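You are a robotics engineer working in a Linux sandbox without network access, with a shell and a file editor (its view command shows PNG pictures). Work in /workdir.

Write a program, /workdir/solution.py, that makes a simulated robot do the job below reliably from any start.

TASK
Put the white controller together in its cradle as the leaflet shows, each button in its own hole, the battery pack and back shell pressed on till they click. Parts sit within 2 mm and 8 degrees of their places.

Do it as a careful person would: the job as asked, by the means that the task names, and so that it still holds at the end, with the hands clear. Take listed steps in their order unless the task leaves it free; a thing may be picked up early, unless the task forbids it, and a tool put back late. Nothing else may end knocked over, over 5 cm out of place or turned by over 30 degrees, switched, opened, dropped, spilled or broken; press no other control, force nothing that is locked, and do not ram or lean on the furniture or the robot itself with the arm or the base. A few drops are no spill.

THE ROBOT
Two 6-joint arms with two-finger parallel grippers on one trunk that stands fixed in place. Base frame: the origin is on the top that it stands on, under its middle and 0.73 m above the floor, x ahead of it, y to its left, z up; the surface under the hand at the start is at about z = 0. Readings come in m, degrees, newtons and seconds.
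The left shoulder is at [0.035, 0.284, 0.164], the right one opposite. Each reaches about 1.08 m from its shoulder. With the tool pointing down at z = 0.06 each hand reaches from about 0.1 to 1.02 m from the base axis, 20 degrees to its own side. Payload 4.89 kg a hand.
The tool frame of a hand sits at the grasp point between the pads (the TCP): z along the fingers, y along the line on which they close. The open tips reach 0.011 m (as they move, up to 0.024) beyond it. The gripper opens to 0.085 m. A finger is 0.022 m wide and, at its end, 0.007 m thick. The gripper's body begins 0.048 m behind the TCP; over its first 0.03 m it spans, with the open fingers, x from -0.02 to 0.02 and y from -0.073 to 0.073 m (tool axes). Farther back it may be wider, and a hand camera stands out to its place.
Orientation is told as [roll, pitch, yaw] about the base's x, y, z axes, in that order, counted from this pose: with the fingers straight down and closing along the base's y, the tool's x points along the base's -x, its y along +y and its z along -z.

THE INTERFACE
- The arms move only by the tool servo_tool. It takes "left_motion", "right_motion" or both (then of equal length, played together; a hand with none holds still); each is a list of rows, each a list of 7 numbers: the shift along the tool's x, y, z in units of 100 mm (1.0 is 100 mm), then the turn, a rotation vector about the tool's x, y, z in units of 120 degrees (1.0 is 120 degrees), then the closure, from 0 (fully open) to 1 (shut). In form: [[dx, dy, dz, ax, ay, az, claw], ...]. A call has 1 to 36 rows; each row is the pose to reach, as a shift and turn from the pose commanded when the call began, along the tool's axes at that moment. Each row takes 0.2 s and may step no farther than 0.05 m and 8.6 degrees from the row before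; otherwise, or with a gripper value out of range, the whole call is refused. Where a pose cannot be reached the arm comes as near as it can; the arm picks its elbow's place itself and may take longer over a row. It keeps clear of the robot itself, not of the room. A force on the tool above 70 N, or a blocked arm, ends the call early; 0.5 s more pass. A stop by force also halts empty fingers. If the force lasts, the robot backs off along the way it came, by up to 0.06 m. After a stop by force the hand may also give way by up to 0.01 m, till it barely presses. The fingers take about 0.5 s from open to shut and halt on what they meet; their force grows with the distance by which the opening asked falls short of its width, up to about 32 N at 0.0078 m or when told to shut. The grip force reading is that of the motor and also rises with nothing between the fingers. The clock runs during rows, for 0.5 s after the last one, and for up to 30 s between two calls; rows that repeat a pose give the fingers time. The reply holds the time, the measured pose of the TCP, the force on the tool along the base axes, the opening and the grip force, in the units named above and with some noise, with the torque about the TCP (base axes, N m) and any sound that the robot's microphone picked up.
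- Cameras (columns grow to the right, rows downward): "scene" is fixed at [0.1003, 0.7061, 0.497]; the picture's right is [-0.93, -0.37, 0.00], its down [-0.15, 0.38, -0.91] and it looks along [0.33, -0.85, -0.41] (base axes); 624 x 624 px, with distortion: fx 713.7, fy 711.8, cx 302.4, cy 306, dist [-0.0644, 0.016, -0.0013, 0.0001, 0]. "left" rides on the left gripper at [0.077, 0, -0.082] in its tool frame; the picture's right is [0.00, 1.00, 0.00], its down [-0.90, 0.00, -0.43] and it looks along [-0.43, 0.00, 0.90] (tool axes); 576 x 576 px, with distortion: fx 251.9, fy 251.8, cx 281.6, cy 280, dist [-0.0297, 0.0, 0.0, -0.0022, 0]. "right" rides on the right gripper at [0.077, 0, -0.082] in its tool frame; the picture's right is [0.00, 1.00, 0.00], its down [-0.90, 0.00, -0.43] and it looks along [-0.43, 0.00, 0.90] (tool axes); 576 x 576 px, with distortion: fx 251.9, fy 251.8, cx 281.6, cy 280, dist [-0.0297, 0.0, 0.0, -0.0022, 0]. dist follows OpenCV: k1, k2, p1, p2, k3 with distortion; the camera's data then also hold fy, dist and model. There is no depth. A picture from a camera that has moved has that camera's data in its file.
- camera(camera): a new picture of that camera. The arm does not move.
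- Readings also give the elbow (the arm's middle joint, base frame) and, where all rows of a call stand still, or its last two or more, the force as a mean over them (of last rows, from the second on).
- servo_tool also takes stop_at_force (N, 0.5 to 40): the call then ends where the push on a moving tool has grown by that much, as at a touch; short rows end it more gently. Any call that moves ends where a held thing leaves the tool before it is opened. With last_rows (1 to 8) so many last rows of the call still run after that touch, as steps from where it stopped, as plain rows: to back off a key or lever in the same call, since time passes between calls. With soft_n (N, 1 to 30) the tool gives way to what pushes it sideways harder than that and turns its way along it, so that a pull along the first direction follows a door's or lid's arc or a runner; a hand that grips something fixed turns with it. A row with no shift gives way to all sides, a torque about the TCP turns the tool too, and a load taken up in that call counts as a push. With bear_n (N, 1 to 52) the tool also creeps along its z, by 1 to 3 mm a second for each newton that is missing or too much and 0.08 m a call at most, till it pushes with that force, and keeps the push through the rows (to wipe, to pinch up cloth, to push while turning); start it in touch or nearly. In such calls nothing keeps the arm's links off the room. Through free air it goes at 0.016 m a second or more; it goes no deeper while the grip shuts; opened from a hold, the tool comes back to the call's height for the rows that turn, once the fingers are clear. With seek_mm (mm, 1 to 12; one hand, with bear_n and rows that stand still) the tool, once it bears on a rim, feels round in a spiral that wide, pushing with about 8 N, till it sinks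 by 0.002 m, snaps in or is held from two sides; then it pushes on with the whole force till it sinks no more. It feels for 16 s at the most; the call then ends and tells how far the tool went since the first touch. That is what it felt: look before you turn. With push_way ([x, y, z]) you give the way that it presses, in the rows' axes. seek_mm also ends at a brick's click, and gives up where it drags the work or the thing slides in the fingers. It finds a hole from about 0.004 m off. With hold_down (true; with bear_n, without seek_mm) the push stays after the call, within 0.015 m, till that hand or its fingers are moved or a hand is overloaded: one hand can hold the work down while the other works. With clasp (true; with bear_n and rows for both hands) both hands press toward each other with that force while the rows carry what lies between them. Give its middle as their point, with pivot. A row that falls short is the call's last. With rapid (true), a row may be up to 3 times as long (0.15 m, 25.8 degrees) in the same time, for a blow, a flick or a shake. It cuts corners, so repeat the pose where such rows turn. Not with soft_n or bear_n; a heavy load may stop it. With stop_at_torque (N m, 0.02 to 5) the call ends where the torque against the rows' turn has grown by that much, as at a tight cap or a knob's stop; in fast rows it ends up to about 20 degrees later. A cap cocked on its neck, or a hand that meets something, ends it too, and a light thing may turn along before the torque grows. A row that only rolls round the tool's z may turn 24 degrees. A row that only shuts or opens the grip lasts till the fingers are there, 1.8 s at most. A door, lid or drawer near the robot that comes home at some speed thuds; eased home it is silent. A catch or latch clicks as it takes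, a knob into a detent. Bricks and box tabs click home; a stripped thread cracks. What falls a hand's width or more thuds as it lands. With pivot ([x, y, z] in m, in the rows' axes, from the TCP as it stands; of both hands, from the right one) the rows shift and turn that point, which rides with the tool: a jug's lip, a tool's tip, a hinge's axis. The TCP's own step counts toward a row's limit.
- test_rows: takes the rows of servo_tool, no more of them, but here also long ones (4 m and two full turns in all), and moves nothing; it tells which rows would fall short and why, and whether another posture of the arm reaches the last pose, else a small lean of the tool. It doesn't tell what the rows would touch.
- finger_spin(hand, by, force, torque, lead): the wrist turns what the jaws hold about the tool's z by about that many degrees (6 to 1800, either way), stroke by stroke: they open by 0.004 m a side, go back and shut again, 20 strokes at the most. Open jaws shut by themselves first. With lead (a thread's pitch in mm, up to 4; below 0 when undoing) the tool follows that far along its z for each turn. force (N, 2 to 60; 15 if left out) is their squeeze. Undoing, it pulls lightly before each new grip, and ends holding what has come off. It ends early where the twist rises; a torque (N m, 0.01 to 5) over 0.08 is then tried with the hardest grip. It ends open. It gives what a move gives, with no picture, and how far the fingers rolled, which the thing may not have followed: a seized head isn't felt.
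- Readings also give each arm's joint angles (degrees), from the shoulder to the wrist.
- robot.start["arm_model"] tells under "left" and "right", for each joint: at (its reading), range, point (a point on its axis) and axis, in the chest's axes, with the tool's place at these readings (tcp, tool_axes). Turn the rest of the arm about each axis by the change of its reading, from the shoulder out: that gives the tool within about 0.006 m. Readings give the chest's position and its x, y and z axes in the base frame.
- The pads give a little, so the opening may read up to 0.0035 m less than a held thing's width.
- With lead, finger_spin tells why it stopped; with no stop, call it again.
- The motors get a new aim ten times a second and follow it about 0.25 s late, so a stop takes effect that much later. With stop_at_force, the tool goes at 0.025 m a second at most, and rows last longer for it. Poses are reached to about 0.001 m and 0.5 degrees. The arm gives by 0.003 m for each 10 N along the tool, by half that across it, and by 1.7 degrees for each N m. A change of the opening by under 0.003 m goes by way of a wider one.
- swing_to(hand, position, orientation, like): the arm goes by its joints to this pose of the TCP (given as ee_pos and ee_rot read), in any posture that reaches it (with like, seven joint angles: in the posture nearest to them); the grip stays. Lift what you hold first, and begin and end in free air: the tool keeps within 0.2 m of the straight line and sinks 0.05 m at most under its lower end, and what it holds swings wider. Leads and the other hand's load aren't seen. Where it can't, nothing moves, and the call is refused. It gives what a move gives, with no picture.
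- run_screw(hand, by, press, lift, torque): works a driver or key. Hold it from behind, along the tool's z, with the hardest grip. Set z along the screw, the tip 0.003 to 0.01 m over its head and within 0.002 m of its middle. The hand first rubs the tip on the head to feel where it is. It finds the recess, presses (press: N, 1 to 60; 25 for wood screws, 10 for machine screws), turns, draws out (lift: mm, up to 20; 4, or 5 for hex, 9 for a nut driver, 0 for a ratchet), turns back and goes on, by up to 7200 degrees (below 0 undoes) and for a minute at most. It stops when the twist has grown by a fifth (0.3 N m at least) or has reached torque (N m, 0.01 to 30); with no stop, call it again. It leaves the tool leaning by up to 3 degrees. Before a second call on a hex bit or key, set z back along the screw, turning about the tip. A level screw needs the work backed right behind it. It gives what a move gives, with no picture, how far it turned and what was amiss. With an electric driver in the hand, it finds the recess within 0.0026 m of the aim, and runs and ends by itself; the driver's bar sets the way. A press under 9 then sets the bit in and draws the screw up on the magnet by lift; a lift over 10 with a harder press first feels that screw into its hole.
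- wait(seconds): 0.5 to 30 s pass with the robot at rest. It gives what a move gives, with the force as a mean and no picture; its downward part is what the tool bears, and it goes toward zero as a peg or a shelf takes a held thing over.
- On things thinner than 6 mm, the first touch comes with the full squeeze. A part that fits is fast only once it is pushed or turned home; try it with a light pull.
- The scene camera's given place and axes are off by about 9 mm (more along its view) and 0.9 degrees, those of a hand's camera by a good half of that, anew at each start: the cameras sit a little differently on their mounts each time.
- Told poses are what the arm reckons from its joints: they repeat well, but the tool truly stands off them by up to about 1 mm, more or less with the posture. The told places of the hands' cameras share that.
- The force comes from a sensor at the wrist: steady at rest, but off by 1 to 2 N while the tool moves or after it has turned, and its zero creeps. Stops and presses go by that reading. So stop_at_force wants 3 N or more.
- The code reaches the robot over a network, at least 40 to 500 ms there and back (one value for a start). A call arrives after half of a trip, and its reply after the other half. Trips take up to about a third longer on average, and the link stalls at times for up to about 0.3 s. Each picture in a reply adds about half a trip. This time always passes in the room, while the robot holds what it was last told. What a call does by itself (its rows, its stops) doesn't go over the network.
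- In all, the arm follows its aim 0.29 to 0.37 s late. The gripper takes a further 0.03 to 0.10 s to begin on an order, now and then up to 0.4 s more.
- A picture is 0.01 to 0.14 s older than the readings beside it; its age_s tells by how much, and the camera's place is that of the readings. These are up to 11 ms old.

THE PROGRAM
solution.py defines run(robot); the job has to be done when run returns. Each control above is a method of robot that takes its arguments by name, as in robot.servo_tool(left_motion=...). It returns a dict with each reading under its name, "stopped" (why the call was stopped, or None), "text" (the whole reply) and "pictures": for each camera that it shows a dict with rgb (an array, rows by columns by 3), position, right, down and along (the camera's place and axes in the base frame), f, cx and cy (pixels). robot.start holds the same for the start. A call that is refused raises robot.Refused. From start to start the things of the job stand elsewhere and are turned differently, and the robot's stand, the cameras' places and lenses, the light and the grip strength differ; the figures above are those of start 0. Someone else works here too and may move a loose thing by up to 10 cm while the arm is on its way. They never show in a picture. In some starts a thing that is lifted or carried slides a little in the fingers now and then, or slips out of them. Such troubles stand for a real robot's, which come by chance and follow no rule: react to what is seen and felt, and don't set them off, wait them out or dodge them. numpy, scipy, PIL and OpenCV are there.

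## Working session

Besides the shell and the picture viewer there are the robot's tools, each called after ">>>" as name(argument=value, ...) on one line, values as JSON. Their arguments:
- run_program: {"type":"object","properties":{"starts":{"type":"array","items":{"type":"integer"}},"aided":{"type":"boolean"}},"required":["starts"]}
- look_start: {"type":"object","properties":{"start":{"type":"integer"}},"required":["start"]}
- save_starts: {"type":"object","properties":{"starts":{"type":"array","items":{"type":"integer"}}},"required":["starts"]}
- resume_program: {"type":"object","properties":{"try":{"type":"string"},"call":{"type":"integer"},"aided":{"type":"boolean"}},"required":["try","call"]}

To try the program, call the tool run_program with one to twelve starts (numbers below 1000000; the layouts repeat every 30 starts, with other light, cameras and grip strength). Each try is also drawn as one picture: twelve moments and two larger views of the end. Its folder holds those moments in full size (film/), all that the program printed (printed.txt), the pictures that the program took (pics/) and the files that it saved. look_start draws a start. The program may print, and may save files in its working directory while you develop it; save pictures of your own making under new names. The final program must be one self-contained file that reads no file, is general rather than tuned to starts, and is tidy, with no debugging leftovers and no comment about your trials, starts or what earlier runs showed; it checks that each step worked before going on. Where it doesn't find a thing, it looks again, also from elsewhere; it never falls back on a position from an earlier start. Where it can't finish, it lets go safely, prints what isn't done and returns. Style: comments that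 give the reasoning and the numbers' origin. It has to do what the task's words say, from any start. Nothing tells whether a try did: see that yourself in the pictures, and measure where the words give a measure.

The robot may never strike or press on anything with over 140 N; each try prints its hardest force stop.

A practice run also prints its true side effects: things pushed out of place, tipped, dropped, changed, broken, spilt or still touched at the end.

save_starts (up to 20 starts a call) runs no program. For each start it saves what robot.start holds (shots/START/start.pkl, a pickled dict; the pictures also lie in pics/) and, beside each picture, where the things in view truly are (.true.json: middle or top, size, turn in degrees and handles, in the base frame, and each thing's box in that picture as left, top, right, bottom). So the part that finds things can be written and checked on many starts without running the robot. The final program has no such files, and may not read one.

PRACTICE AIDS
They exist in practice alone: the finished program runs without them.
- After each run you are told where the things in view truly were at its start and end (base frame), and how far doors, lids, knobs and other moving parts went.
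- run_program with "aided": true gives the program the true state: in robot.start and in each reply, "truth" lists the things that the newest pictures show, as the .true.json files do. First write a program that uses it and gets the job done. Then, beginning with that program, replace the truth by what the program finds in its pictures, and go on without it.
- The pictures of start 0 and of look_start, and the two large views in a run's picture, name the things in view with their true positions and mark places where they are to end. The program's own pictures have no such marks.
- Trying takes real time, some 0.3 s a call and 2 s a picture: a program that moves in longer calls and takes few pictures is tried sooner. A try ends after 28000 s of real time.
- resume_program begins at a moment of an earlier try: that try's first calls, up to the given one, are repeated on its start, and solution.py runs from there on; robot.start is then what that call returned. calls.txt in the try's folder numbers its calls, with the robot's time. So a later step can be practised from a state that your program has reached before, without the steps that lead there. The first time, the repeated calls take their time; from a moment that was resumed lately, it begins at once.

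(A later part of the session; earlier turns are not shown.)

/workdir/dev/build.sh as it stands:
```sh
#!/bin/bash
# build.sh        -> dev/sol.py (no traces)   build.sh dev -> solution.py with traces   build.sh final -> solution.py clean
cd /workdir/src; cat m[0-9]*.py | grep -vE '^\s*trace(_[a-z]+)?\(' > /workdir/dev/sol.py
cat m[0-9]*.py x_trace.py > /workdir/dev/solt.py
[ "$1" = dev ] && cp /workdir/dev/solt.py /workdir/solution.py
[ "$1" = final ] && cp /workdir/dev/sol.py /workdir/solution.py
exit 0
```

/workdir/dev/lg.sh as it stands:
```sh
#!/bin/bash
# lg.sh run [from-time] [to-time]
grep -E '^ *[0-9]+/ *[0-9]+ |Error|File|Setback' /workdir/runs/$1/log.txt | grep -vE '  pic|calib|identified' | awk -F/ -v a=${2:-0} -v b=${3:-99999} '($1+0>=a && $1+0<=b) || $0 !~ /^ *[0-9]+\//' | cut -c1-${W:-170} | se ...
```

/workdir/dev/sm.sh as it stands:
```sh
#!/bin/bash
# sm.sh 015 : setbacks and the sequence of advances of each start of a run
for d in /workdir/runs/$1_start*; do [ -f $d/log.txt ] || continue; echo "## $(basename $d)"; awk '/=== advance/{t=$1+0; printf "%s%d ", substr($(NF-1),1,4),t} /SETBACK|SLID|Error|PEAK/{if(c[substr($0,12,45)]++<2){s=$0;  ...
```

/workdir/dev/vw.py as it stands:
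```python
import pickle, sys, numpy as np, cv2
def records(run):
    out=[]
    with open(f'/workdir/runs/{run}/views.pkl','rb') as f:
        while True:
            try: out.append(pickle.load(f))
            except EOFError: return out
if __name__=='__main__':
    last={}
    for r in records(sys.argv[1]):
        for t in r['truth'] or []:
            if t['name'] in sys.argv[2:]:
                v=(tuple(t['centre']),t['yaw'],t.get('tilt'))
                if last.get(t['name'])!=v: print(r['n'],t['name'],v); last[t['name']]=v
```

```bash
cd /workdir/src; cat m9_job.py; cat x_trace.py
```

```text
# ------------------------------------------------------------------------ the job

class Job:
    SETBACKS, MOVES = 12, 20  # a part is given up after so many of either
    TIME = 4000.0  # seconds; four times what the job takes

    def __init__(self, robot):
        self.rig = Rig(robot)
        self.space = self.rig.space
        self.bench = Bench(self.rig)
        self.planner = Planner(self.rig)
        self.in_doubt = False  # whether the shell has to be looked over before the next part is taken

    def take(self, part, stance):
        rig, arm, kind = self.rig, stance.arm, part.kind
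        trace_plan(stance)
        part.moves += 1
        part.tried.append((arm, stance.tool))
        if not rig.travel(arm, rig.above(arm, stance.tool, stance.opening), stance.opening, [stance.tool]):
            raise Setback(f"there is no free way to the {kind.name}")
        # It may have been moved meanwhile.
        matcher = Matcher(kind, [self.bench.snap(arm)], self.space.screens(part))
        fit = matcher.refine(part.pose, (5, 4, 3, 2), np.diag([0.1, 0.1, 1e4, 1e4, 1e4, 1e4]))
        moved = fit.pose[:2, 3] - part.pose[:2, 3]
        trace('recheck', 'score %.2f agree %.2f' % (fit.score, matcher.agreement(fit.pose)), moved)
        if matcher.agreement(fit.pose) < 0.1 or fit.score < 0.35 or norm(moved) > 2.5:
            raise Setback(f"the {kind.name} no longer lies as it did")
        short = rig.lower(arm, shift(*moved) @ stance.tool)
        if short > 2.5:
            raise Setback(f"the fingers met something {short:.0f} mm before the {kind.name}")
        rig.fingers(arm, 0)
        trace('shut', arm.gap, stance.width, arm.force)
        if abs((gap := arm.gap) - stance.width) > 2.5:
            rig.fingers(arm, stance.opening)
            raise Setback(f"the fingers shut to {gap:.0f} mm, not on the {kind.name}'s {stance.width:.0f}")
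        miss = point_of(inv(arm.pose), kind.middle(fit.pose)) - point_of(inv(stance.tool), part.middle)
        part.in_hand = shift(miss[0], 0, miss[2]) @ inv(stance.tool) @ part.pose  # the pads centre it
        part.pose, part.seat, arm.load = None, None, part
        rig.rise(arm)

    def deliver(self, arm, due):
        """Puts the held part in its seat if the grip allows it and it is seen well, or else on the work board."""
        rig, part = self.rig, arm.load
        for sites in self.planner.sites(part, arm.pose @ part.in_hand, self.space.relief(), due):
            stance, site = self.planner.best_put(arm, sites)
            for _ in range(3):
                if not stance.arm or not rig.travel(arm, rig.above(arm, stance.tool), then=[stance.tool]):
                    trace('no put', site and site.seat, stance.cost)
                    break
                if not self.bench.measure_held(arm) and site.seat is not None:
                    break
                stance, _ = self.planner.best_put(arm, [site])
                if stance.arm and angle_between(stance.tool, arm.pose) < 12:
                    return self.put(stance, site)
        raise Setback(f"there is no way to put the {part.kind.name} down")

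    def put(self, stance, site):
        rig, arm, part = self.rig, stance.arm, stance.arm.load
        pose = site.poses[angle_between(site.poses, stance.tool @ part.in_hand).argmin()]
        clicks = rig.clicks
        rig.slide(arm, rig.above(arm, stance.tool))
        if site.seat is None:
            rig.lower(arm, stance.tool)
        else:
            self.insert(arm, stance.tool, pose)
        part.in_hand, part.pose, arm.load = None, pose, None
        rig.fingers(arm, stance.opening)
        rig.rise(arm)
        if site.seat is not None:
            rig.slide(arm, shift(z=15) @ arm.pose, opening=OPEN)
            views = [self.bench.snap(each) for each in (arm, arm.other)]
            gauged = [view for view in views if self.bench.gauge(view)]
            self.bench.check(part, gauged or views)
            if part.kind.presses and rig.clicks > clicks:
                part.latch()
            # A step is looked over before the next one covers it.
            goes_on = any(part.kind in step and other.kind in step for step in STEPS for other in self.due())
            self.in_doubt |= not (gauged and goes_on)

    def insert(self, arm, goal, seat):
        """Lowers the held part into its guides. After a setback it is aimed a little aside, each time another way."""
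        rig, part, kind = self.rig, arm.load, arm.load.kind
        aside = point_of(turn("z", 137 * part.setbacks), (0.7 * (part.setbacks > 1), 0, kind.entry + 2))
        over = shift(*aside) @ seat @ inv(part.in_hand)
        rig.lower(arm, over, 0.0)
        rig.trim(arm, over)
        for _ in range(3):  # at a stop the hand gives way along the lead-in, so it goes on from there
            start = arm.pose[2, 3] - goal[2, 3]
            short = rig.lower(arm, shift(z=-start) @ arm.pose, kind.entry + 1, 9.0)
            if short < 1.2 or short > start - 0.3:
                break
        height = (arm.pose @ part.in_hand)[2, 3] - seat[2, 3]
        if short > 1.2 and height > kind.drop:
            raise Setback(f"the {kind.name} stopped {height:.1f} mm above its seat")

    def touch(self, spot, force):
        """Lowers the nearer hand's shut fingers to a spot, or till they push with a force; gives that arm or None."""
        rig, tool = self.rig, shift(*spot) @ TOOL_DOWN @ shift(z=-tip_reach(0))
        for arm in sorted(rig.arms, key=lambda arm: norm(arm.pose[:3, 3] - spot)):
            if rig.travel(arm, rig.above(arm, tool, 0), 0, [tool]):
                rig.lower(arm, tool, 4.0, force)
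                return arm
        return None

    def press(self, part):
        """Presses on a part with the shut fingers, on one spot after another, till it clicks; False if it doesn't."""
        rig, clicks = self.rig, self.rig.clicks
        for force, spot in product((12, 30), part.kind.presses):
            if arm := self.touch(point_of(part.pose, spot), 4.0):
                rig.run(arm, [arm.pose] * 6, bear_n=force)
                trace('press', spot, force, arm.force, rig.clicks - clicks)
                rig.rise(arm)
            if rig.clicks > clicks:
                part.latch()
                return True
        return False

    def nudge(self, part, stance, motion):
        """Draws a part along by its top. The arm gives, so aiming 1.5 mm too deep presses with about 4 N."""
        rig, arm = self.rig, stance.arm
        self.in_doubt = True
        trace('NUDGE', part.kind.name, arm.side, difference(motion @ part.pose, part.pose), 'lean %.0f' % arccos(-stance.tool[2, 2]))
        if rig.travel(arm, rig.above(arm, stance.tool, 0), 0, [stance.tool]):
            rig.lower(arm, stance.tool, force=3.0)
            start = shift(z=-1.5) @ arm.pose
            rig.run(arm, [start, *line(start, motion @ start, 2.0, 2.0), motion @ start], stop_at_force=10.0)
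            trace('nudged', arm.force, difference(arm.pose, motion @ start))
            rig.rise(arm)

    def review(self):
        """Looks the shell over. If a push on one corner has tipped it in its cradle, the high corner is pushed back."""
        shell, view = self.bench.find_shell()
        rim = placed(shell, prism(OUTLINE, [RIM]))
        x, y, z = rim[rim[:, 2].argmax()]
        trace('=== review: rim %.1f to %.1f' % (rim[:, 2].min() - RIM, z - RIM))
        if z - max(RIM, rim[:, 2].min()) > 2.5:
            self.touch((x, y, RIM), 10.0)
            raise Setback("the front shell has tipped in its cradle")
        self.in_doubt = False
        self.bench.review(shell, view)

    def due(self):
        """The parts that are left of the first step that is not finished."""
        left = [[part for part in self.bench.parts if part.kind in step and not part.done] for step in STEPS]
        return next(filter(None, left), [])

    def advance(self, part):
        """One move towards having a part in its seat: its own, or that of a part that is in the way."""
        self.bench.measure(part)
        seat = part.kind.seats[0]
        in_guides = norm((part.pose - seat)[:2, 3]) < 1.8 and part.kind.apart(part.pose, seat)[1] < 8
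        if part.done or (in_guides and self.press(part)):
            return
        # If that is not enough, tight grips take turns with nudges.
        choices = [(each, False) for each in (part, *self.planner.neighbours(part))] + [(part, True)] * (part.moves % 3 < 2)
        for chosen, grazing in choices:
            if chosen is not part:
                self.bench.measure(chosen)
            if stance := self.planner.plan(chosen, chosen in self.due(), grazing):
                self.take(chosen, stance)
                return self.deliver(stance.arm, chosen in self.due())
        part.moves += 1
        if not (plan := self.planner.nudge(part)):
            raise Setback(f"there is no room to take the {part.kind.name}")
        self.nudge(part, *plan)

    def regain(self):
        """Brings both hands into free air and notes what has left them; gives the arm that holds a part, if any."""
        for arm in self.rig.arms:
            if arm.load is not None and arm.gap < 3:
                part, arm.load = arm.load, None
                pose = arm.pose @ part.in_hand
                part.lose(part.kind.middle(pose))
                if part.kind.large:  # it is flat, and lands about as it fell
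                    part.pose = shift(z=-self.space.relief().room(pose[None], part.kind.skin, -4.0)[0]) @ pose
                self.rig.fingers(arm, 10)
            self.rig.rise(arm)
        for part in [part for part in self.bench.parts if part.clicked][self.rig.clicks:]:  # its catch popped open
            part.clicked = False
        return next((arm for arm in self.rig.arms if arm.load), None)

    def assemble(self):
        try:
            self.bench.take_bearings()
        except Setback:
            self.bench.take_bearings()
        while due := self.due():
            # What has fallen, or lies askew in the shell, comes first. A part that gives trouble waits for the others.
            urgent = [part for part in self.bench.parts if part.fallen or part.astray]
            part = min(urgent + due, key=lambda part: (not part.fallen, part.setbacks // 2))
            doubted = self.in_doubt
            try:
                if holder := self.regain():
                    part = holder.load
                    self.deliver(holder, part in due and part.setbacks % 4 != 3)
                elif part.fallen:  # it may hide other parts
                    trace('=== seek', part.kind.name)
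                    self.bench.measure(part)
                elif self.in_doubt:
                    self.review()
                else:
                    trace('=== advance', part.kind.name)
                    self.advance(part)
                if part.moves > self.MOVES:
                    raise Setback(f"the {part.kind.name} does not stay in its seat")
            except Setback as setback:
                trace('!!! SETBACK', setback)
                self.in_doubt |= not doubted
                part.setbacks += 1
                if part.setbacks > self.SETBACKS:
                    raise
            if self.rig.time > self.TIME and self.due():
                raise Setback("it takes too long")

    def withdraw(self):
        """Sets down what is still held, and takes both hands clear."""
        rig = self.rig
        for arm in rig.arms:
            if arm.load is not None:
                arm.load = None
                rig.lower(arm, shift(z=tip_reach(arm.gap) - arm.pose[2, 3]) @ arm.pose, force=3.0)
                rig.fingers(arm, arm.gap + 6)
            rig.rise(arm)
            rig.slide(arm, shift(z=20) @ arm.pose)
        for arm in rig.arms:
            rig.go(arm, arm.rests()[0], OPEN)


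def run(robot):
    job = Job(robot)
    for stage in (job.assemble, job.withdraw):
        try:
            stage()
        except Setback as setback:
            print(f"Stopped: {setback}.")
    left = [part.kind.name for part in job.bench.parts if not part.done]
    print("Not in place: " + ", ".join(left) if left else "The controller is put together.")


import pickle, time, traceback
np.set_printoptions(suppress=True, linewidth=200, precision=2)
_T = dict(t=0, truth=None, n=0, t0=time.time())
def trace(*a):
    with open('log.txt', 'a') as f: print('%4.0f/%4.0f' % (_T['t'], time.time() - _T['t0']), *[('%.2f' % x if isinstance(x, float) else np.array(x) if isinstance(x, (list, tuple)) else x) for x in a], file=f)
def trace_reply(arm, r):
    _T['t'] = r.get('time_s', 0)
    if r['stopped']: trace('  stopped', arm.side, r['stopped'][:90], arm.force)
    for l in r['text'].split('\n'):
        if any(w in l for w in ('heard', 'leant', 'hardest', 'left the', 'out of reach')): trace('  HEARD', l)
def trace_view(v, bench):
    p = dict(_T['pic']); p['rgb'] = cv2.imencode('.png', p['rgb'])[1]; a = v.arm
    with open('views.pkl', 'ab') as f:
        pickle.dump(dict(n=_T['n'], side=a.side, pic=p, told=a.told, gap=a.gap, other=a.other.told, ogap=a.other.gap, truth=_T['truth'], leaflet=bench.space.leaflet,
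                         cal={b.side: (b.frame, b.mount, b.white) for b in (a, a.other)}, parts=[(q.pose, q.in_hand, q.seat) for q in bench.parts],
                         loads={b.side: b.load and bench.parts.index(b.load) for b in (a, a.other)}), f)
    trace('  pic', _T['n'], a.side); _T['n'] += 1
def trace_part(text, kind, pose, bench):
    m = kind.middle(pose); F = inv(bench.rig.arms[0].frame); more = ''
    ts = [t for t in _T['truth'] or [] if t['name'] == kind.name]
    if ts:
        t = min(ts, key=lambda t: norm(point_of(F, np.array(t['centre']) * 1000) - m))
        more = 'TRUE err %s tilt %s yaw %s' % ((m - point_of(F, np.array(t['centre']) * 1000)).round(1), t.get('tilt', 0), t['yaw'])
    trace(text, kind.name, m.round(1), 'tilt %.0f yaw %.0f' % (arccos(pose[2, 2]), np.degrees(np.arctan2(-pose[1, 1], -pose[0, 1]))), more)
def trace_plan(*a):
    if len(a) > 1: a[0].why = a; return
    take, put, cost, site = a[0].why
    trace('plan', take.arm.side, 'w %.0f' % take.width, 'costs %.1f %.1f %.1f' % (take.cost, put.cost, cost), 'open %.0f %.0f' % (take.opening, put.opening), 'lean %.0f %.0f' % (arccos(-take.tool[2, 2]), arccos(-put.tool[2, 2])), 'seat', site.seat)
class _Spy:
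    def __init__(s, r): s._r = r
    def __getattr__(s, k): return getattr(s._r, k)
    def camera(s, camera):
        r = s._r.camera(camera=camera); _T['truth'] = r.get('truth'); _T['pic'] = r['pictures'][camera]; return r
    def test_rows(s, **k):
        r = s._r.test_rows(**k)
        if 'fall short' in r['text']: trace('  test_rows:', list(k), r['text'][:300].replace('\n', ' '))
        return r
_SKIP = {}
_run = run
_DROP = 0
def _drop_test(robot):
    # dev only: every part is let fall once near its seat, to exercise the recovery
    job = Job(_Spy(robot)); rig, b = job.rig, job.bench; Job.SETBACKS = 5; Job.MOVES = 8; Job.TIME = 2300
    rng = np.random.default_rng(int(robot.start['left_ee_pos'][0] * 1e4) + _DROP); dropped = set(); held = b.measure_held; out = []
    def measure_held(arm):
        p = arm.load
        if p not in dropped and over_shell(p.kind.middle(arm.pose @ p.in_hand) * 0.9):
            dropped.add(p); d = np.zeros(3)
            if rng.random() < 0.6: d = unit((p.last_seen - arm.pose[:3, 3]) * (1, 1, 0)) * rng.uniform(3, 30)
            rig.slide(arm, rig.above(arm, shift(*d) @ arm.pose)); trace('TEST DROP', p.kind.name, d)
            rig.fingers(arm, arm.gap + 5); rig.fingers(arm, 0)
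        return held(arm)
    b.measure_held = measure_held
    class Gone(Part):
        done = True; astray = False
    b.take_bearings(); b.take_bearings = lambda: None
    while True:
        try: job.assemble(); break
        except Setback as e:
            bad = [p for p in b.parts if p.setbacks > Job.SETBACKS and not isinstance(p, Gone)]
            trace('!!! GIVEN UP', e); print('given up:', e)
            if not bad: break
            bad[0].__class__ = Gone; bad[0].fallen = False
            if any(a.load for a in rig.arms): job.withdraw()
    job.withdraw(); print([p.kind.name for p in b.parts if not p.done])
def run(robot):
    pickle.dump({k: v for k, v in robot.start.items() if k != 'pictures'}, open('start.pkl', 'wb'))
    Job.TIME = 1700
    try:
        skip = _SKIP.get(tuple(round(v, 4) for v in robot.start['left_ee_pos'][:2]))
        if skip:
            job = Job(_Spy(robot)); todo = [k for st in STEPS[skip[0]:skip[1]] for k in st]
            STEPS[:] = STEPS[skip[0]:skip[1]]; Job.SETBACKS = 4
            try: job.assemble()
            finally: job.withdraw()
        elif _DROP: _drop_test(robot)
        else: _run(_Spy(robot))
    except Exception: trace(traceback.format_exc()); print(traceback.format_exc()[-300:])
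    import resource; trace('END PEAK MB', resource.getrusage(0).ru_maxrss // 1024, 'cpu', round(time.process_time()))
```

```bash
cd /workdir; dev/build.sh dev; grep -n "^_DROP" solution.py; python -c "import solution"
```

```text
2316:_DROP = 0
```

>>> run_program(starts=[67,71,45,77,49,32,33], aided=true)

```text
start 67: the program ran to its end; ended at 829 s after 500 calls; force stops 0; side effects: none; picture: runs/020_start67/film.png
truly, at the start (base frame, m): orange button middle [0.177, 0.166, 0.009], turned -175.0 degrees; teal button middle [0.287, 0.319, 0.023], turned -151.0 degrees; purple button middle [0.204, 0.16, 0.009], turned 176.0 degrees; pink button middle [0.304, 0.244, 0.023], turned 46.0 degrees; thumb stick middle [0.451, 0.266, 0.028], turned 37.0 degrees; thumb stick middle [0.293, 0.354, 0.028], turned -90.0 degrees; cross pad middle [0.385, 0.337, 0.023], turned -72.0 degrees; rumble motor middle [0.285, -0.075, 0.023], turned -75.0 degrees; rumble motor middle [0.245, 0.324, 0.023], turned 19.0 degrees; shoulder key middle [0.23, 0.097, 0.02], turned -81.0 degrees; shoulder key middle [0.261, -0.32, 0.006], turned -164.0 degrees; circuit board middle [0.447, 0.035, 0.029], turned -90.0 degrees; battery pack middle [0.501, -0.078, 0.016], turned -81.0 degrees; back shell middle [0.4, -0.239, 0.026], turned -112.0 degrees; controller leaflet middle [0.63, 0.035, 0.133], turned -90.0 degrees; front shell middle [0.316, 0.035, 0.041], turned -90.0 degrees
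truly, at the end (base frame, m): back shell middle [0.316, 0.036, 0.058], turned -90.0 degrees; front shell middle [0.316, 0.036, 0.041], turned -90.0 degrees; green work board middle [0.355, 0.035, 0.019], turned -90.0 degrees; controller leaflet middle [0.63, 0.035, 0.133], turned -90.0 degrees
The controller is put together.

start 71: the program ran to its end; ended at 824 s after 465 calls; force stops 0; side effects: none; picture: runs/020_start71/film.png
truly, at the start (base frame, m): orange button middle [0.201, 0.304, 0.009], turned 119.0 degrees; teal button middle [0.236, -0.017, 0.023], turned 35.0 degrees; purple button middle [0.363, 0.186, 0.023], turned 81.0 degrees; pink button middle [0.207, 0.165, 0.009], turned 138.0 degrees; thumb stick middle [0.492, 0.132, 0.028], turned 109.0 degrees; thumb stick middle [0.328, 0.333, 0.014], turned 70.0 degrees; cross pad middle [0.245, 0.114, 0.023], turned 134.0 degrees; rumble motor middle [0.241, 0.292, 0.023], turned -17.0 degrees; rumble motor middle [0.191, -0.015, 0.009], turned 167.0 degrees; shoulder key middle [0.223, -0.281, 0.02], turned 106.0 degrees; shoulder key middle [0.205, -0.103, 0.004], turned -77.0 degrees; circuit board middle [0.447, -0.015, 0.029], turned -90.0 degrees; battery pack middle [0.412, -0.139, 0.019], turned -52.0 degrees; back shell middle [0.402, -0.274, 0.026], turned -110.0 degrees; controller leaflet middle [0.63, -0.015, 0.133], turned -90.0 degrees; green work board middle [0.355, -0.015, 0.019], turned -90.0 degrees
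truly, at the end (base frame, m): back shell middle [0.317, -0.015, 0.058], turned -90.0 degrees; front shell middle [0.317, -0.015, 0.041], turned -90.0 degrees; green work board middle [0.355, -0.015, 0.019], turned -90.0 degrees; controller leaflet middle [0.63, -0.015, 0.133], turned -90.0 degrees
The controller is put together.

start 45: the program ran to its end; ended at 916 s after 524 calls; force stops 0; side effects: none; picture: runs/020_start45/film.png
truly, at the start (base frame, m): orange button middle [0.399, 0.091, 0.023], turned -117.0 degrees; teal button middle [0.397, 0.241, 0.023], turned 84.0 degrees; purple button middle [0.22, 0.319, 0.009], turned -52.0 degrees; pink button middle [0.36, 0.133, 0.023], turned -179.0 degrees; thumb stick middle [0.188, 0.137, 0.028], turned 165.0 degrees; thumb stick middle [0.412, 0.204, 0.028], turned 81.0 degrees; cross pad middle [0.342, 0.292, 0.023], turned 64.0 degrees; rumble motor middle [0.143, 0.218, 0.009], turned 101.0 degrees; rumble motor middle [0.116, -0.044, 0.009], turned 96.0 degrees; shoulder key middle [0.116, 0.019, 0.006], turned -92.0 degrees; shoulder key middle [0.138, -0.235, 0.006], turned -18.0 degrees; circuit board middle [0.397, -0.015, 0.029], turned -90.0 degrees; battery pack middle [0.134, -0.145, 0.005], turned -134.0 degrees; back shell middle [0.344, -0.304, 0.026], turned -34.0 degrees; controller leaflet middle [0.581, -0.065, 0.133], turned -90.0 degrees; green work board middle [0.305, -0.015, 0.019], turned -90.0 degrees
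truly, at the end (base frame, m): shoulder key middle [0.325, 0.033, 0.039], turned -90.0 degrees; shoulder key middle [0.325, -0.064, 0.039], turned -90.0 degrees; back shell middle [0.267, -0.015, 0.058], turned -90.0 degrees; front shell middle [0.267, -0.015, 0.041], turned -90.0 degrees; green work board middle [0.305, -0.015, 0.019], turned -90.0 degrees; controller leaflet middle [0.581, -0.065, 0.133], turned -90.0 degrees
The controller is put together.

start 77: the program ran to its end; ended at 971 s after 512 calls; force stops 0; side effects: none; picture: runs/020_start77/film.png
truly, at the start (base frame, m): orange button middle [0.348, 0.122, 0.023], turned 80.0 degrees; teal button middle [0.231, 0.041, 0.023], turned 28.0 degrees; purple button middle [0.438, 0.118, 0.023], turned -36.0 degrees; pink button middle [0.427, 0.321, 0.006], turned -10.0 degrees; thumb stick middle [0.304, 0.176, 0.028], turned 109.0 degrees; thumb stick middle [0.17, -0.025, 0.014], turned -52.0 degrees; cross pad middle [0.198, 0.299, 0.009], turned 99.0 degrees; rumble motor middle [0.454, 0.23, 0.023], turned -30.0 degrees; rumble motor middle [0.506, 0.018, 0.009], turned -164.0 degrees; shoulder key middle [0.246, -0.283, 0.02], turned -30.0 degrees; shoulder key middle [0.197, -0.224, 0.006], turned -120.0 degrees; circuit board middle [0.447, -0.015, 0.029], turned -90.0 degrees; battery pack middle [0.489, -0.175, 0.019], turned -108.0 degrees; back shell middle [0.382, -0.22, 0.026], turned -90.0 degrees; controller leaflet middle [0.629, 0.009, 0.133], turned -91.0 degrees; green work board middle [0.355, -0.015, 0.019], turned -90.0 degrees
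truly, at the end (base frame, m): shoulder key middle [0.373, 0.034, 0.039], turned -89.0 degrees; shoulder key middle [0.375, -0.062, 0.039], turned -90.0 degrees; back shell middle [0.316, -0.015, 0.058], turned -90.0 degrees; front shell middle [0.316, -0.015, 0.041], turned -89.0 degrees; green work board middle [0.355, -0.015, 0.019], turned -90.0 degrees; controller leaflet middle [0.629, 0.009, 0.133], turned -91.0 degrees
The controller is put together.

start 49: the program ran to its end; ended at 1458 s after 744 calls; force stops 0; side effects: none; picture: runs/020_start49/film.png
truly, at the start (base frame, m): orange button middle [0.121, -0.095, 0.009], turned -118.0 degrees; teal button middle [0.194, 0.354, 0.023], turned -36.0 degrees; purple button middle [0.312, -0.068, 0.023], turned -161.0 degrees; pink button middle [0.349, 0.079, 0.023], turned 63.0 degrees; thumb stick middle [0.241, 0.188, 0.028], turned 47.0 degrees; thumb stick middle [0.429, 0.154, 0.028], turned -75.0 degrees; cross pad middle [0.443, 0.231, 0.023], turned -99.0 degrees; rumble motor middle [0.179, 0.063, 0.023], turned -7.0 degrees; rumble motor middle [0.135, -0.018, 0.009], turned -128.0 degrees; shoulder key middle [0.247, -0.117, 0.02], turned -54.0 degrees; shoulder key middle [0.457, -0.039, 0.006], turned 117.0 degrees; circuit board middle [0.397, 0.035, 0.029], turned -90.0 degrees; battery pack middle [0.193, -0.117, 0.019], turned 92.0 degrees; back shell middle [0.356, -0.262, 0.026], turned 31.0 degrees; controller leaflet middle [0.58, 0.035, 0.133], turned -90.0 degrees; green work board middle [0.305, 0.035, 0.019], turned -90.0 degrees
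truly, at the end (base frame, m): back shell middle [0.317, -0.168, 0.053], turned -86.0 degrees; front shell middle [0.317, -0.168, 0.036], turned -86.0 degrees; green work board middle [0.305, 0.035, 0.019], turned -90.0 degrees; controller leaflet middle [0.58, 0.035, 0.133], turned -90.0 degrees
Stopped: the front shell is not to be seen in its cradle.
Not in place: back shell

start 32: the program ran to its end; ended at 867 s after 486 calls; force stops 0; side effects: none; picture: runs/020_start32/film.png
truly, at the start (base frame, m): orange button middle [0.201, 0.281, 0.009], turned 91.0 degrees; teal button middle [0.346, 0.316, 0.009], turned -41.0 degrees; purple button middle [0.325, 0.246, 0.023], turned -26.0 degrees; pink button middle [0.46, 0.225, 0.023], turned 88.0 degrees; thumb stick middle [0.176, 0.053, 0.014], turned 147.0 degrees; thumb stick middle [0.257, 0.4, 0.011], turned -170.0 degrees; cross pad middle [0.507, 0.148, 0.014], turned 79.0 degrees; rumble motor middle [0.353, 0.106, 0.023], turned 99.0 degrees; rumble motor middle [0.222, 0.219, 0.023], turned -166.0 degrees; shoulder key middle [0.231, -0.246, 0.02], turned 106.0 degrees; shoulder key middle [0.251, -0.018, 0.02], turned -32.0 degrees; circuit board middle [0.447, -0.015, 0.029], turned -90.0 degrees; battery pack middle [0.209, -0.132, 0.016], turned 105.0 degrees; back shell middle [0.455, -0.23, 0.026], turned -85.0 degrees; controller leaflet middle [0.633, -0.066, 0.133], turned -90.0 degrees; front shell middle [0.316, -0.015, 0.041], turned -90.0 degrees
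truly, at the end (base frame, m): back shell middle [0.317, -0.014, 0.058], turned -90.0 degrees; front shell middle [0.317, -0.014, 0.041], turned -90.0 degrees; green work board middle [0.355, -0.015, 0.019], turned -90.0 degrees; controller leaflet middle [0.633, -0.066, 0.133], turned -90.0 degrees
The controller is put together.

start 33: the program ran to its end; ended at 950 s after 512 calls; force stops 0; side effects: none; picture: runs/020_start33/film.png
truly, at the start (base frame, m): orange button middle [0.233, 0.176, 0.023], turned -117.0 degrees; teal button middle [0.375, 0.255, 0.023], turned 97.0 degrees; purple button middle [0.182, 0.186, 0.009], turned -28.0 degrees; pink button middle [0.24, 0.329, 0.009], turned 27.0 degrees; thumb stick middle [0.229, -0.097, 0.028], turned 21.0 degrees; thumb stick middle [0.315, 0.344, 0.014], turned -167.0 degrees; cross pad middle [0.488, 0.143, 0.023], turned 123.0 degrees; rumble motor middle [0.194, 0.14, 0.009], turned 113.0 degrees; rumble motor middle [0.483, 0.242, 0.023], turned 90.0 degrees; shoulder key middle [0.18, -0.27, 0.006], turned 127.0 degrees; shoulder key middle [0.277, -0.366, 0.006], turned -113.0 degrees; circuit board middle [0.447, -0.015, 0.029], turned -90.0 degrees; battery pack middle [0.206, -0.174, 0.015], turned 46.0 degrees; back shell middle [0.411, -0.18, 0.026], turned -13.0 degrees; controller leaflet middle [0.628, -0.033, 0.133], turned -90.0 degrees; front shell middle [0.316, -0.015, 0.041], turned -90.0 degrees
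truly, at the end (base frame, m): back shell middle [0.317, -0.015, 0.058], turned -90.0 degrees; front shell middle [0.317, -0.015, 0.041], turned -89.0 degrees; green work board middle [0.355, -0.015, 0.019], turned -90.0 degrees; controller leaflet middle [0.628, -0.033, 0.133], turned -90.0 degrees
The controller is put together.
```

```bash
cd /workdir; dev/sm.sh 020; cd dev; python ver.py 020 | tail -30; cd ..; grep -n "advance back" runs/020_start49/log.txt | head
```

```text
## 020_start32
teal64 pink137 purp186 oran230 thum277 thum316 thum366 cros438 cros479 shou528 shou571 rumb612 rumb650 circ713 batt759 back805 back841 [press] 
    867 END PEAK MB 522 cpu 127
## 020_start33
teal64 
    110 !!! SETBACK the teal button is not where it was seen
teal121 teal168 pink215 purp270 oran317 thum361 thum403 cros448 shou503 shou549 rumb622 rumb698 rumb742 circ790 batt836 back884 back923 [press] 
    949 END PEAK MB 693 cpu 125
## 020_start45
teal67 pink136 purp178 oran231 thum276 thum317 cros368 
    414 !!! SETBACK the cross pad stopped 6.6 mm above its seat
shou447 shou503 rumb564 rumb613 rumb685 circ734 batt782 batt825 [press] back845 back890 [press] 
    916 END PEAK MB 536 cpu 116
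## 020_start49
teal70 pink152 purp205 oran250 thum305 thum351 cros395 shou451 shou492 rumb540 rumb587 circ648 shou698 batt706 back758 
    818 !!! SETBACK the front shell has tipped in its cradle
    825 !!! SETBACK the front shell has tipped in its cradle
back864 [press] [press] [press] [press] [press] [press] [press] [press] 
    982 !!! SETBACK the back shell no longer lies as it did
back1013 [press] [press] [press] [press] [press] [press] [press] [press] back1134 back1203 back1241 back1308 back1359 
   1390 !!! SETBACK the back shell is not where it was seen
   1444 !!! SETBACK the front shell is not to be seen in its cradle
   1450 !!! SETBACK the front shell is not to be seen in its cradle
   1458 END PEAK MB 585 cpu 243
## 020_start67
teal59 pink128 purp174 oran223 thum269 thum320 cros355 shou401 shou441 rumb484 rumb528 circ574 batt620 
    667 !!! SETBACK the battery pack stopped 2.9 mm above its seat
    679 !!! SETBACK the battery pack stopped 2.7 mm above its seat
    695 !!! SETBACK the battery pack stopped 2.6 mm above its seat
batt714 batt750 [press] back769 back806 [press] 
    829 END PEAK MB 568 cpu 117
## 020_start71
teal63 pink136 purp180 oran218 thum270 thum314 cros352 shou420 shou458 shou502 shou542 rumb591 rumb631 circ678 batt718 back761 back798 [press] 
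    824 END PEAK MB 563 cpu 121
## 020_start77
teal68 pink139 pink183 purp233 oran280 thum330 thum384 cros455 shou548 shou597 rumb645 rumb699 circ747 batt797 batt840 [press] back861 back905 back942 [press] 
    971 END PEAK MB 637 cpu 118
020_start32 14 142 but 0.6/0/0 but 1.2/1/0 but 0.6/1/0 but 0.6/1/0 sti 0.6/0/0 sti 1.2/0/0 pad 1.1/0/0 key 1.0/0/-1 key 0.0/0/0 mot 0.7/0/0 mot 0.7/0/0 boa 1.1/0/0 pac 1.1/0/0 she 1.4/0/0 snaps 2
020_start33 14 152 but 0.6/1/0 but 0.5/1/0 but 0.5/1/0 but 0.9/1/0 sti 0.7/0/0 sti 1.1/0/0 pad 1.3/0/0 key 0.8/0/0 key 0.2/0/-1 mot 0.8/135/0 mot 1.5/0/-1 boa 0.5/0/0 pac 0.6/0/0 she 1.0/0/-1 snaps 2
020_start45 14 149 but 0.4/1/0 but 0.4/1/0 but 0.4/1/0 but 0.4/1/0 sti 1.1/0/0 sti 0.4/0/0 pad 0.4/0/0 key 1.0/0/0 key 0.0/0/0 mot 0.7/0/0 mot 0.8/0/0 boa 0.4/0/0 pac 0.6/0/0 she 1.0/0/0 snaps 2
020_start49 14 200 but 4.9/2/0 but 4.9/1/0 but 4.9/2/0 but 4.9/2/0 sti 3.2/0/0 sti 3.2/0/0 pad 5.1/1/0 key 4.2/1/0 key 4.4/1/0 mot 6.0/3/0 mot 5.7/22/0 boa 4.0/0/0 pac 3.4/0/0 she 5.0/1/0 snaps 2
020_start67 14 144 but 0.4/1/0 but 0.4/1/0 but 0.6/0/0 but 0.4/1/0 sti 0.4/0/0 sti 1.2/0/0 pad 0.4/0/0 key 0.0/0/0 key 0.0/0/0 mot 0.7/0/0 mot 0.7/0/0 boa 0.4/0/0 pac 0.6/0/0 she 1.4/0/0 snaps 2
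020_start71 14 140 but 0.4/1/0 but 1.1/1/0 but 1.1/1/0 but 0.4/1/0 sti 1.1/0/0 sti 0.4/0/0 pad 0.4/0/0 key 0.0/0/0 key 0.0/0/0 mot 0.6/0/0 mot 1.1/0/0 boa 0.4/0/0 pac 0.6/0/0 she 1.0/0/0 snaps 2
020_start77 14 146 but 0.8/1/0 but 0.5/0/0 but 1.3/1/0 but 0.6/2/0 sti 0.3/0/0 sti 0.9/0/0 pad 0.9/0/-1 key 0.2/0/-1 key 0.2/0/0 mot 1.0/0/0 mot 0.8/1/0 boa 0.8/0/0 pac 1.0/0/0 she 1.4/0/-1 snaps 2
462: 758/ 999 === advance back shell
531: 864/1123 === advance back shell
589:1013/1324 === advance back shell
632:1134/1491 === advance back shell
658:1203/1598 === advance back shell
680:1241/1662 === advance back shell
706:1308/1771 === advance back shell
730:1359/1849 === advance back shell
```

View /workdir/runs/020_start49/film.png

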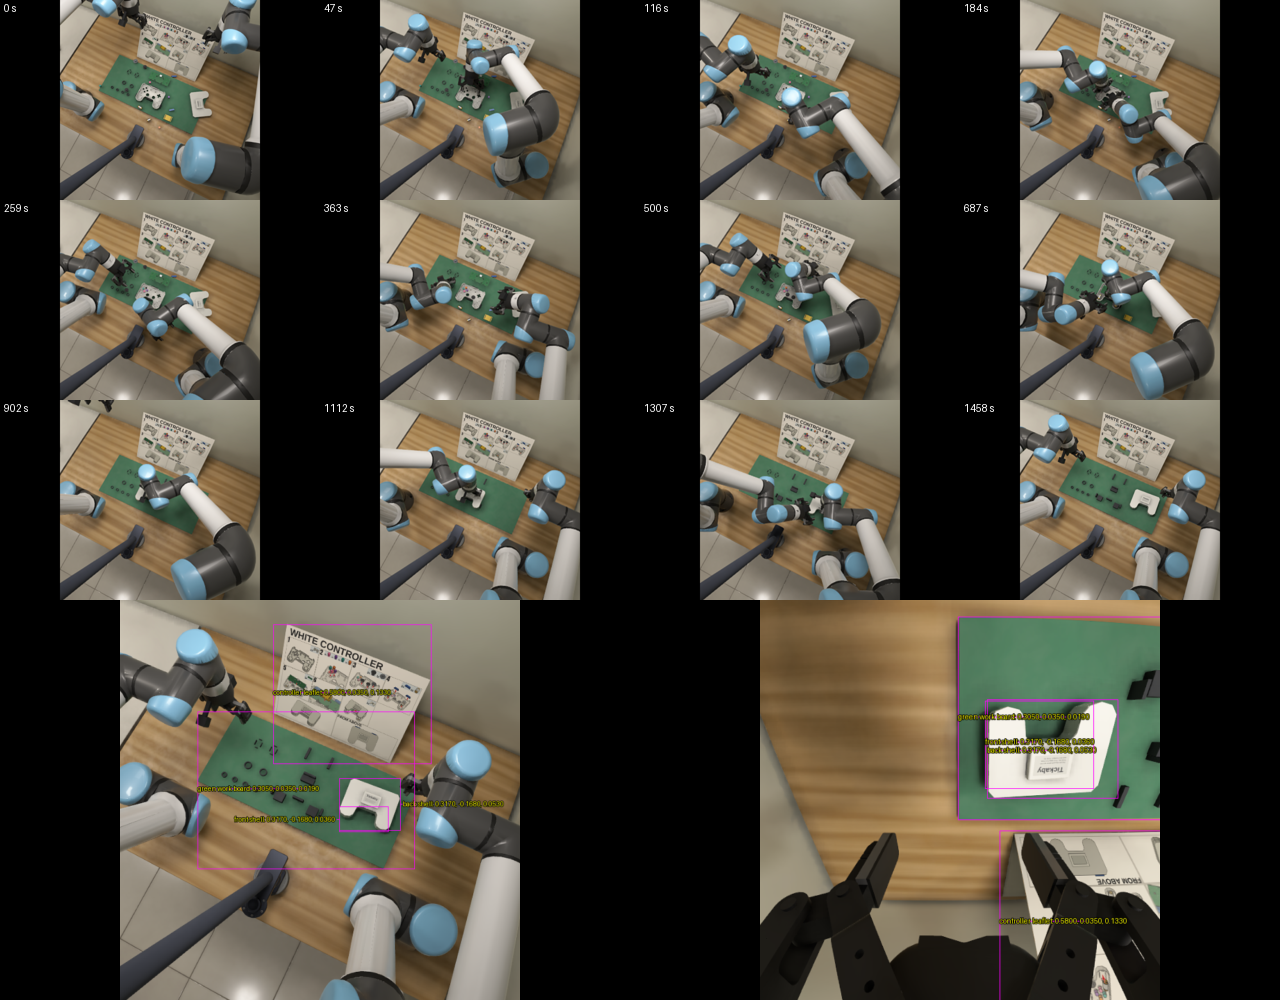

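```bash
cd /workdir; W=170 dev/lg.sh 020_start49 700 900 | head -120
```

```text
 702/ 925 gauged left 0.92 [-0.81 0.18 -0.1 ]
 706/ 929 gauged left 0.98 [-0.24 0.26 -0.13]
 706/ 931 measured 2 score 0.99 rival 0.84 agree 0.91 shoulder key [45. 48. 39.] tilt 0 yaw -90 TRUE err [-1.3 -0.2 -0.4] tilt 0 yaw -90.0
 706/ 931 JUDGE shoulder key 0 [0.46 0.08]
 706/ 931 === advance battery pack
 714/ 941 measured 2 score 1.09 rival 0.83 agree 1.00 battery pack [ -86.8 -152.1 19.3] tilt 0 yaw -88 TRUE err [ 0. -0.3 -0. ] tilt 0 yaw 92.0
 714/ 941 JUDGE battery pack None [178.22 1.82]
 714/ 943 plan right w 46 costs 1.1 1.0 0.3 open 58 58 lean 0 0 seat 0
 722/ 950 recheck score 1.23 agree 1.00 [0.08 0.05]
 726/ 952 lower [-0.18 -0.42 -0.13 0.2 0.2 -0.42] [0.6 0. 0.1]
 728/ 956 shut 46.00 46.00 [ 0.9 -0.4 -0.8]
 737/ 971 gauged right 0.98 [-0.43 0.14 -0.26]
 737/ 971 gauged left 0.99 [-0.54 0.31 -0.18]
 737/ 971 held battery pack [1.38 1.34] doubt 0.07 moved [ 0.81 0.02 -0.2 0.13 -0.2 -0.49] gap 46.0
 737/ 971 held battery pack [-0.6 0.5 68.8] tilt 0 yaw -89 TRUE err [-0.9 -0.7 0.5] tilt 0 yaw 91.0
 742/ 975 lower [ 0.32 0.79 0.06 -0.23 -0.1 -0.11] [ 0.3 -0.3 0.5]
 745/ 980 HEARD heard: snap
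 745/ 980 lower [-0.2 -0. 0.06 0.1 0.1 -0. ] [-1.4 -1. 1.1]
 750/ 988 gauged right 0.98 [-0.23 0.03 -0.13]
 750/ 988 gauged left 0.99 [-0.84 0.37 -0.32]
 750/ 988 check score 1.30 doubt 0.08 agree 1.00 battery pack [-0.3 -0.1 52.6] tilt 0 yaw -90 TRUE err [-0.5 -0.3 0.3] tilt 0 yaw 90.0
 750/ 988 JUDGE battery pack 0 [0.32 0.09]
 750/ 988 JUDGE battery pack 0 [0. 0.]
 756/ 994 gauged left 0.96 [-0.55 0.14 0.16]
 756/ 994 === review: rim -0.2 to -0.1
 758/ 997 gauged left 1.00 [ 0.04 0.77 -0.18]
 758/ 997 check score 0.83 doubt 0.22 agree 1.00 shoulder key [ 44.9 -47.6 39.4] tilt 4 yaw -89 TRUE err [-0.3 0.2 0. ] tilt 0 yaw -90.0
 758/ 997 JUDGE shoulder key 1 [0.78 4.53]
 758/ 998 check score 0.90 doubt 0.15 agree 1.00 shoulder key [45.6 48.4 38.9] tilt 5 yaw -90 TRUE err [-0.7 0.2 -0.5] tilt 0 yaw -90.0
 758/ 998 JUDGE shoulder key 0 [1.12 5.15]
 758/ 998 check score 0.90 doubt 0.11 agree 0.80 rumble motor [-47.2 56.3 41.7] tilt 0 yaw -90 TRUE err [-1.5 0. -0.6] tilt 0 yaw -90.0
 758/ 998 JUDGE rumble motor 0 [0.39 0.43]
 758/ 999 check score 0.87 doubt 0.10 agree 0.76 rumble motor [-46.7 -55.6 41.4] tilt 0 yaw -90 TRUE err [-0.9 -0.9 0.1] tilt 0 yaw -90.0
 758/ 999 JUDGE rumble motor 1 [0.53 0.36]
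 758/ 999 === advance back shell
 766/1009 measured 2 score 0.93 rival 0.42 agree 1.00 back shell [ 76.5 -297.2 25.9] tilt 0 yaw 31 TRUE err [ 0.4 -0.4 -0.4] tilt 0 yaw 31.0
 766/1009 JUDGE back shell None [312.21 121.06]
 766/1012 plan right w 40 costs 0.6 1.6 0.3 open 52 52 lean 0 0 seat 0
 772/1017 recheck score 0.98 agree 1.00 [0.43 0.15]
 776/1020 lower [-0.8 0.4 0.1 0.1 -0.08 -0.35] [-0.3 0.3 0.1]
 778/1023 shut 40.00 40.00 [-0.6 1. 2.4]
 793/1041 gauged right 0.00 [0. 0. 0.]
 793/1041 gauged right 0.00 [0. 0. 0.]
 793/1041 gauged left 0.75 [-0.66 0.37 -0.19]
 793/1041 held back shell [0.88 0.84] doubt 0.08 moved [ 0. 0.11 -0.12 0.16 -0.2 -0.33] gap 40.0
 793/1041 held back shell [-14.5 0.1 79.3] tilt 0 yaw -90 TRUE err [-0.7 -0.1 -0. ] tilt 0 yaw -90.0
 798/1044 lower [ 0.25 0.02 -0.24 -0.3 0.24 -0.17] [0.3 0.1 0.1]
 800/1048 lower [ 0.1 0. 0.86 0.1 -0.1 0. ] [ 0.1 -0.4 0.8]
 804/1054 gauged right 0.00 [-0. -0. -0.]
 804/1054 gauged left 0.00 [-0. -0. 0.]
 804/1054 check score 0.85 doubt 0.08 agree 1.00 back shell [-13. -0.2 59.4] tilt 0 yaw -90 TRUE err [-0.2 -0.4 0.1] tilt 0 yaw -90.0
 804/1054 JUDGE back shell 0 [1.36 0.19]
 812/1060 gauged left 0.91 [-0.12 -0.22 -2.09]
 812/1060 === review: rim -2.0 to 5.5
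 818/1066 stopped left force r6 [-0.5 -0.5 2.9]
 818/1066 HEARD heard: snap
 818/1066 lower [ 1.43 -1.19 10.35 0. 0. 0.27] [-0.5 -0.5 2.9]
 818/1066 !!! SETBACK the front shell has tipped in its cradle
 821/1073 gauged left 0.78 [ 0.23 -0.93 -2.32]
 821/1073 === review: rim -3.3 to 6.8
 825/1077 stopped left force r5 [-0.7 1. 2.6]
 825/1077 lower [ 0.45 -0.58 12.85 -0.2 0.1 -0.43] [-0.7 1. 2.6]
 825/1077 !!! SETBACK the front shell has tipped in its cradle
 829/1081 gauged left 0.74 [ 0.37 -0.51 -2.7 ]
 829/1081 === review: rim -2.4 to 6.4
 834/1086 stopped left force r6 [-1.1 -0.4 2.8]
 834/1086 lower [ 0.89 -1.72 11.55 -0.2 0. -0.03] [-1.1 -0.4 2.8]
 834/1086 !!! SETBACK the front shell has tipped in its cradle
 837/1090 gauged left 0.71 [ 0.27 -1.05 -3.06]
 837/1090 === review: rim -4.1 to 8.7
 842/1095 stopped left force r5 [-0.4 -0.1 2.9]
 842/1095 lower [ 0.61 -1.19 12.35 -0.2 0.2 -0.43] [-0.4 -0.1 2.9]
 842/1095 !!! SETBACK the front shell has tipped in its cradle
 845/1099 gauged left 0.80 [ 0.46 -2.13 -2.78]
 845/1099 === review: rim -6.6 to 10.6
 850/1104 stopped left force r6 [ 0.1 -0.1 2.8]
 850/1104 lower [ 0.4 -1.22 11.35 -0.3 0.1 0.07] [ 0.1 -0.1 2.8]
 850/1104 !!! SETBACK the front shell has tipped in its cradle
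 853/1109 gauged left 0.74 [ 0.51 -1.87 -3.12]
 853/1109 === review: rim -5.1 to 9.8
 858/1113 stopped left force r5 [-0.2 -0.6 3.8]
 858/1113 lower [ 0.92 -1.55 12.25 -0.2 -0.1 -0.03] [-0.2 -0.6 3.8]
 858/1113 !!! SETBACK the front shell has tipped in its cradle
 861/1119 gauged left 0.97 [ 0.12 -0.97 -2.62]
 861/1119 === review: rim 1.3 to 3.7
 864/1123 gauged left 0.00 [-0. 0. 0.]
 864/1123 check score 0.49 doubt 0.06 agree 1.00 back shell [-13. -0.6 57.3] tilt 2 yaw -90 TRUE err [-0.2 -0.8 -3. ] tilt 2 yaw -90.0
 864/1123 JUDGE back shell 0 [1.12 1.95]
 864/1123 === advance back shell
 868/1127 gauged left 0.80 [-0.13 -0.66 -1.82]
 874/1134 gauged right 0.00 [ 0. -0. 0.]
 874/1142 measured 2 score 0.53 rival 0.24 agree 1.00 back shell [-13.1 0.2 58.7] tilt 2 yaw -90 TRUE err [-0.4 -0.1 -1.6] tilt 2 yaw -90.0
 887/1152 gauged right 0.00 [-0. 0. 0.]
 887/1164 measured 3 score 0.59 rival 0.31 agree 1.00 back shell [-13.1 -0. 59.1] tilt 2 yaw -90 TRUE err [-0.3 -0.2 -1.2] tilt 2 yaw -90.0
 887/1164 JUDGE back shell 0 [1.05 2.38]
```

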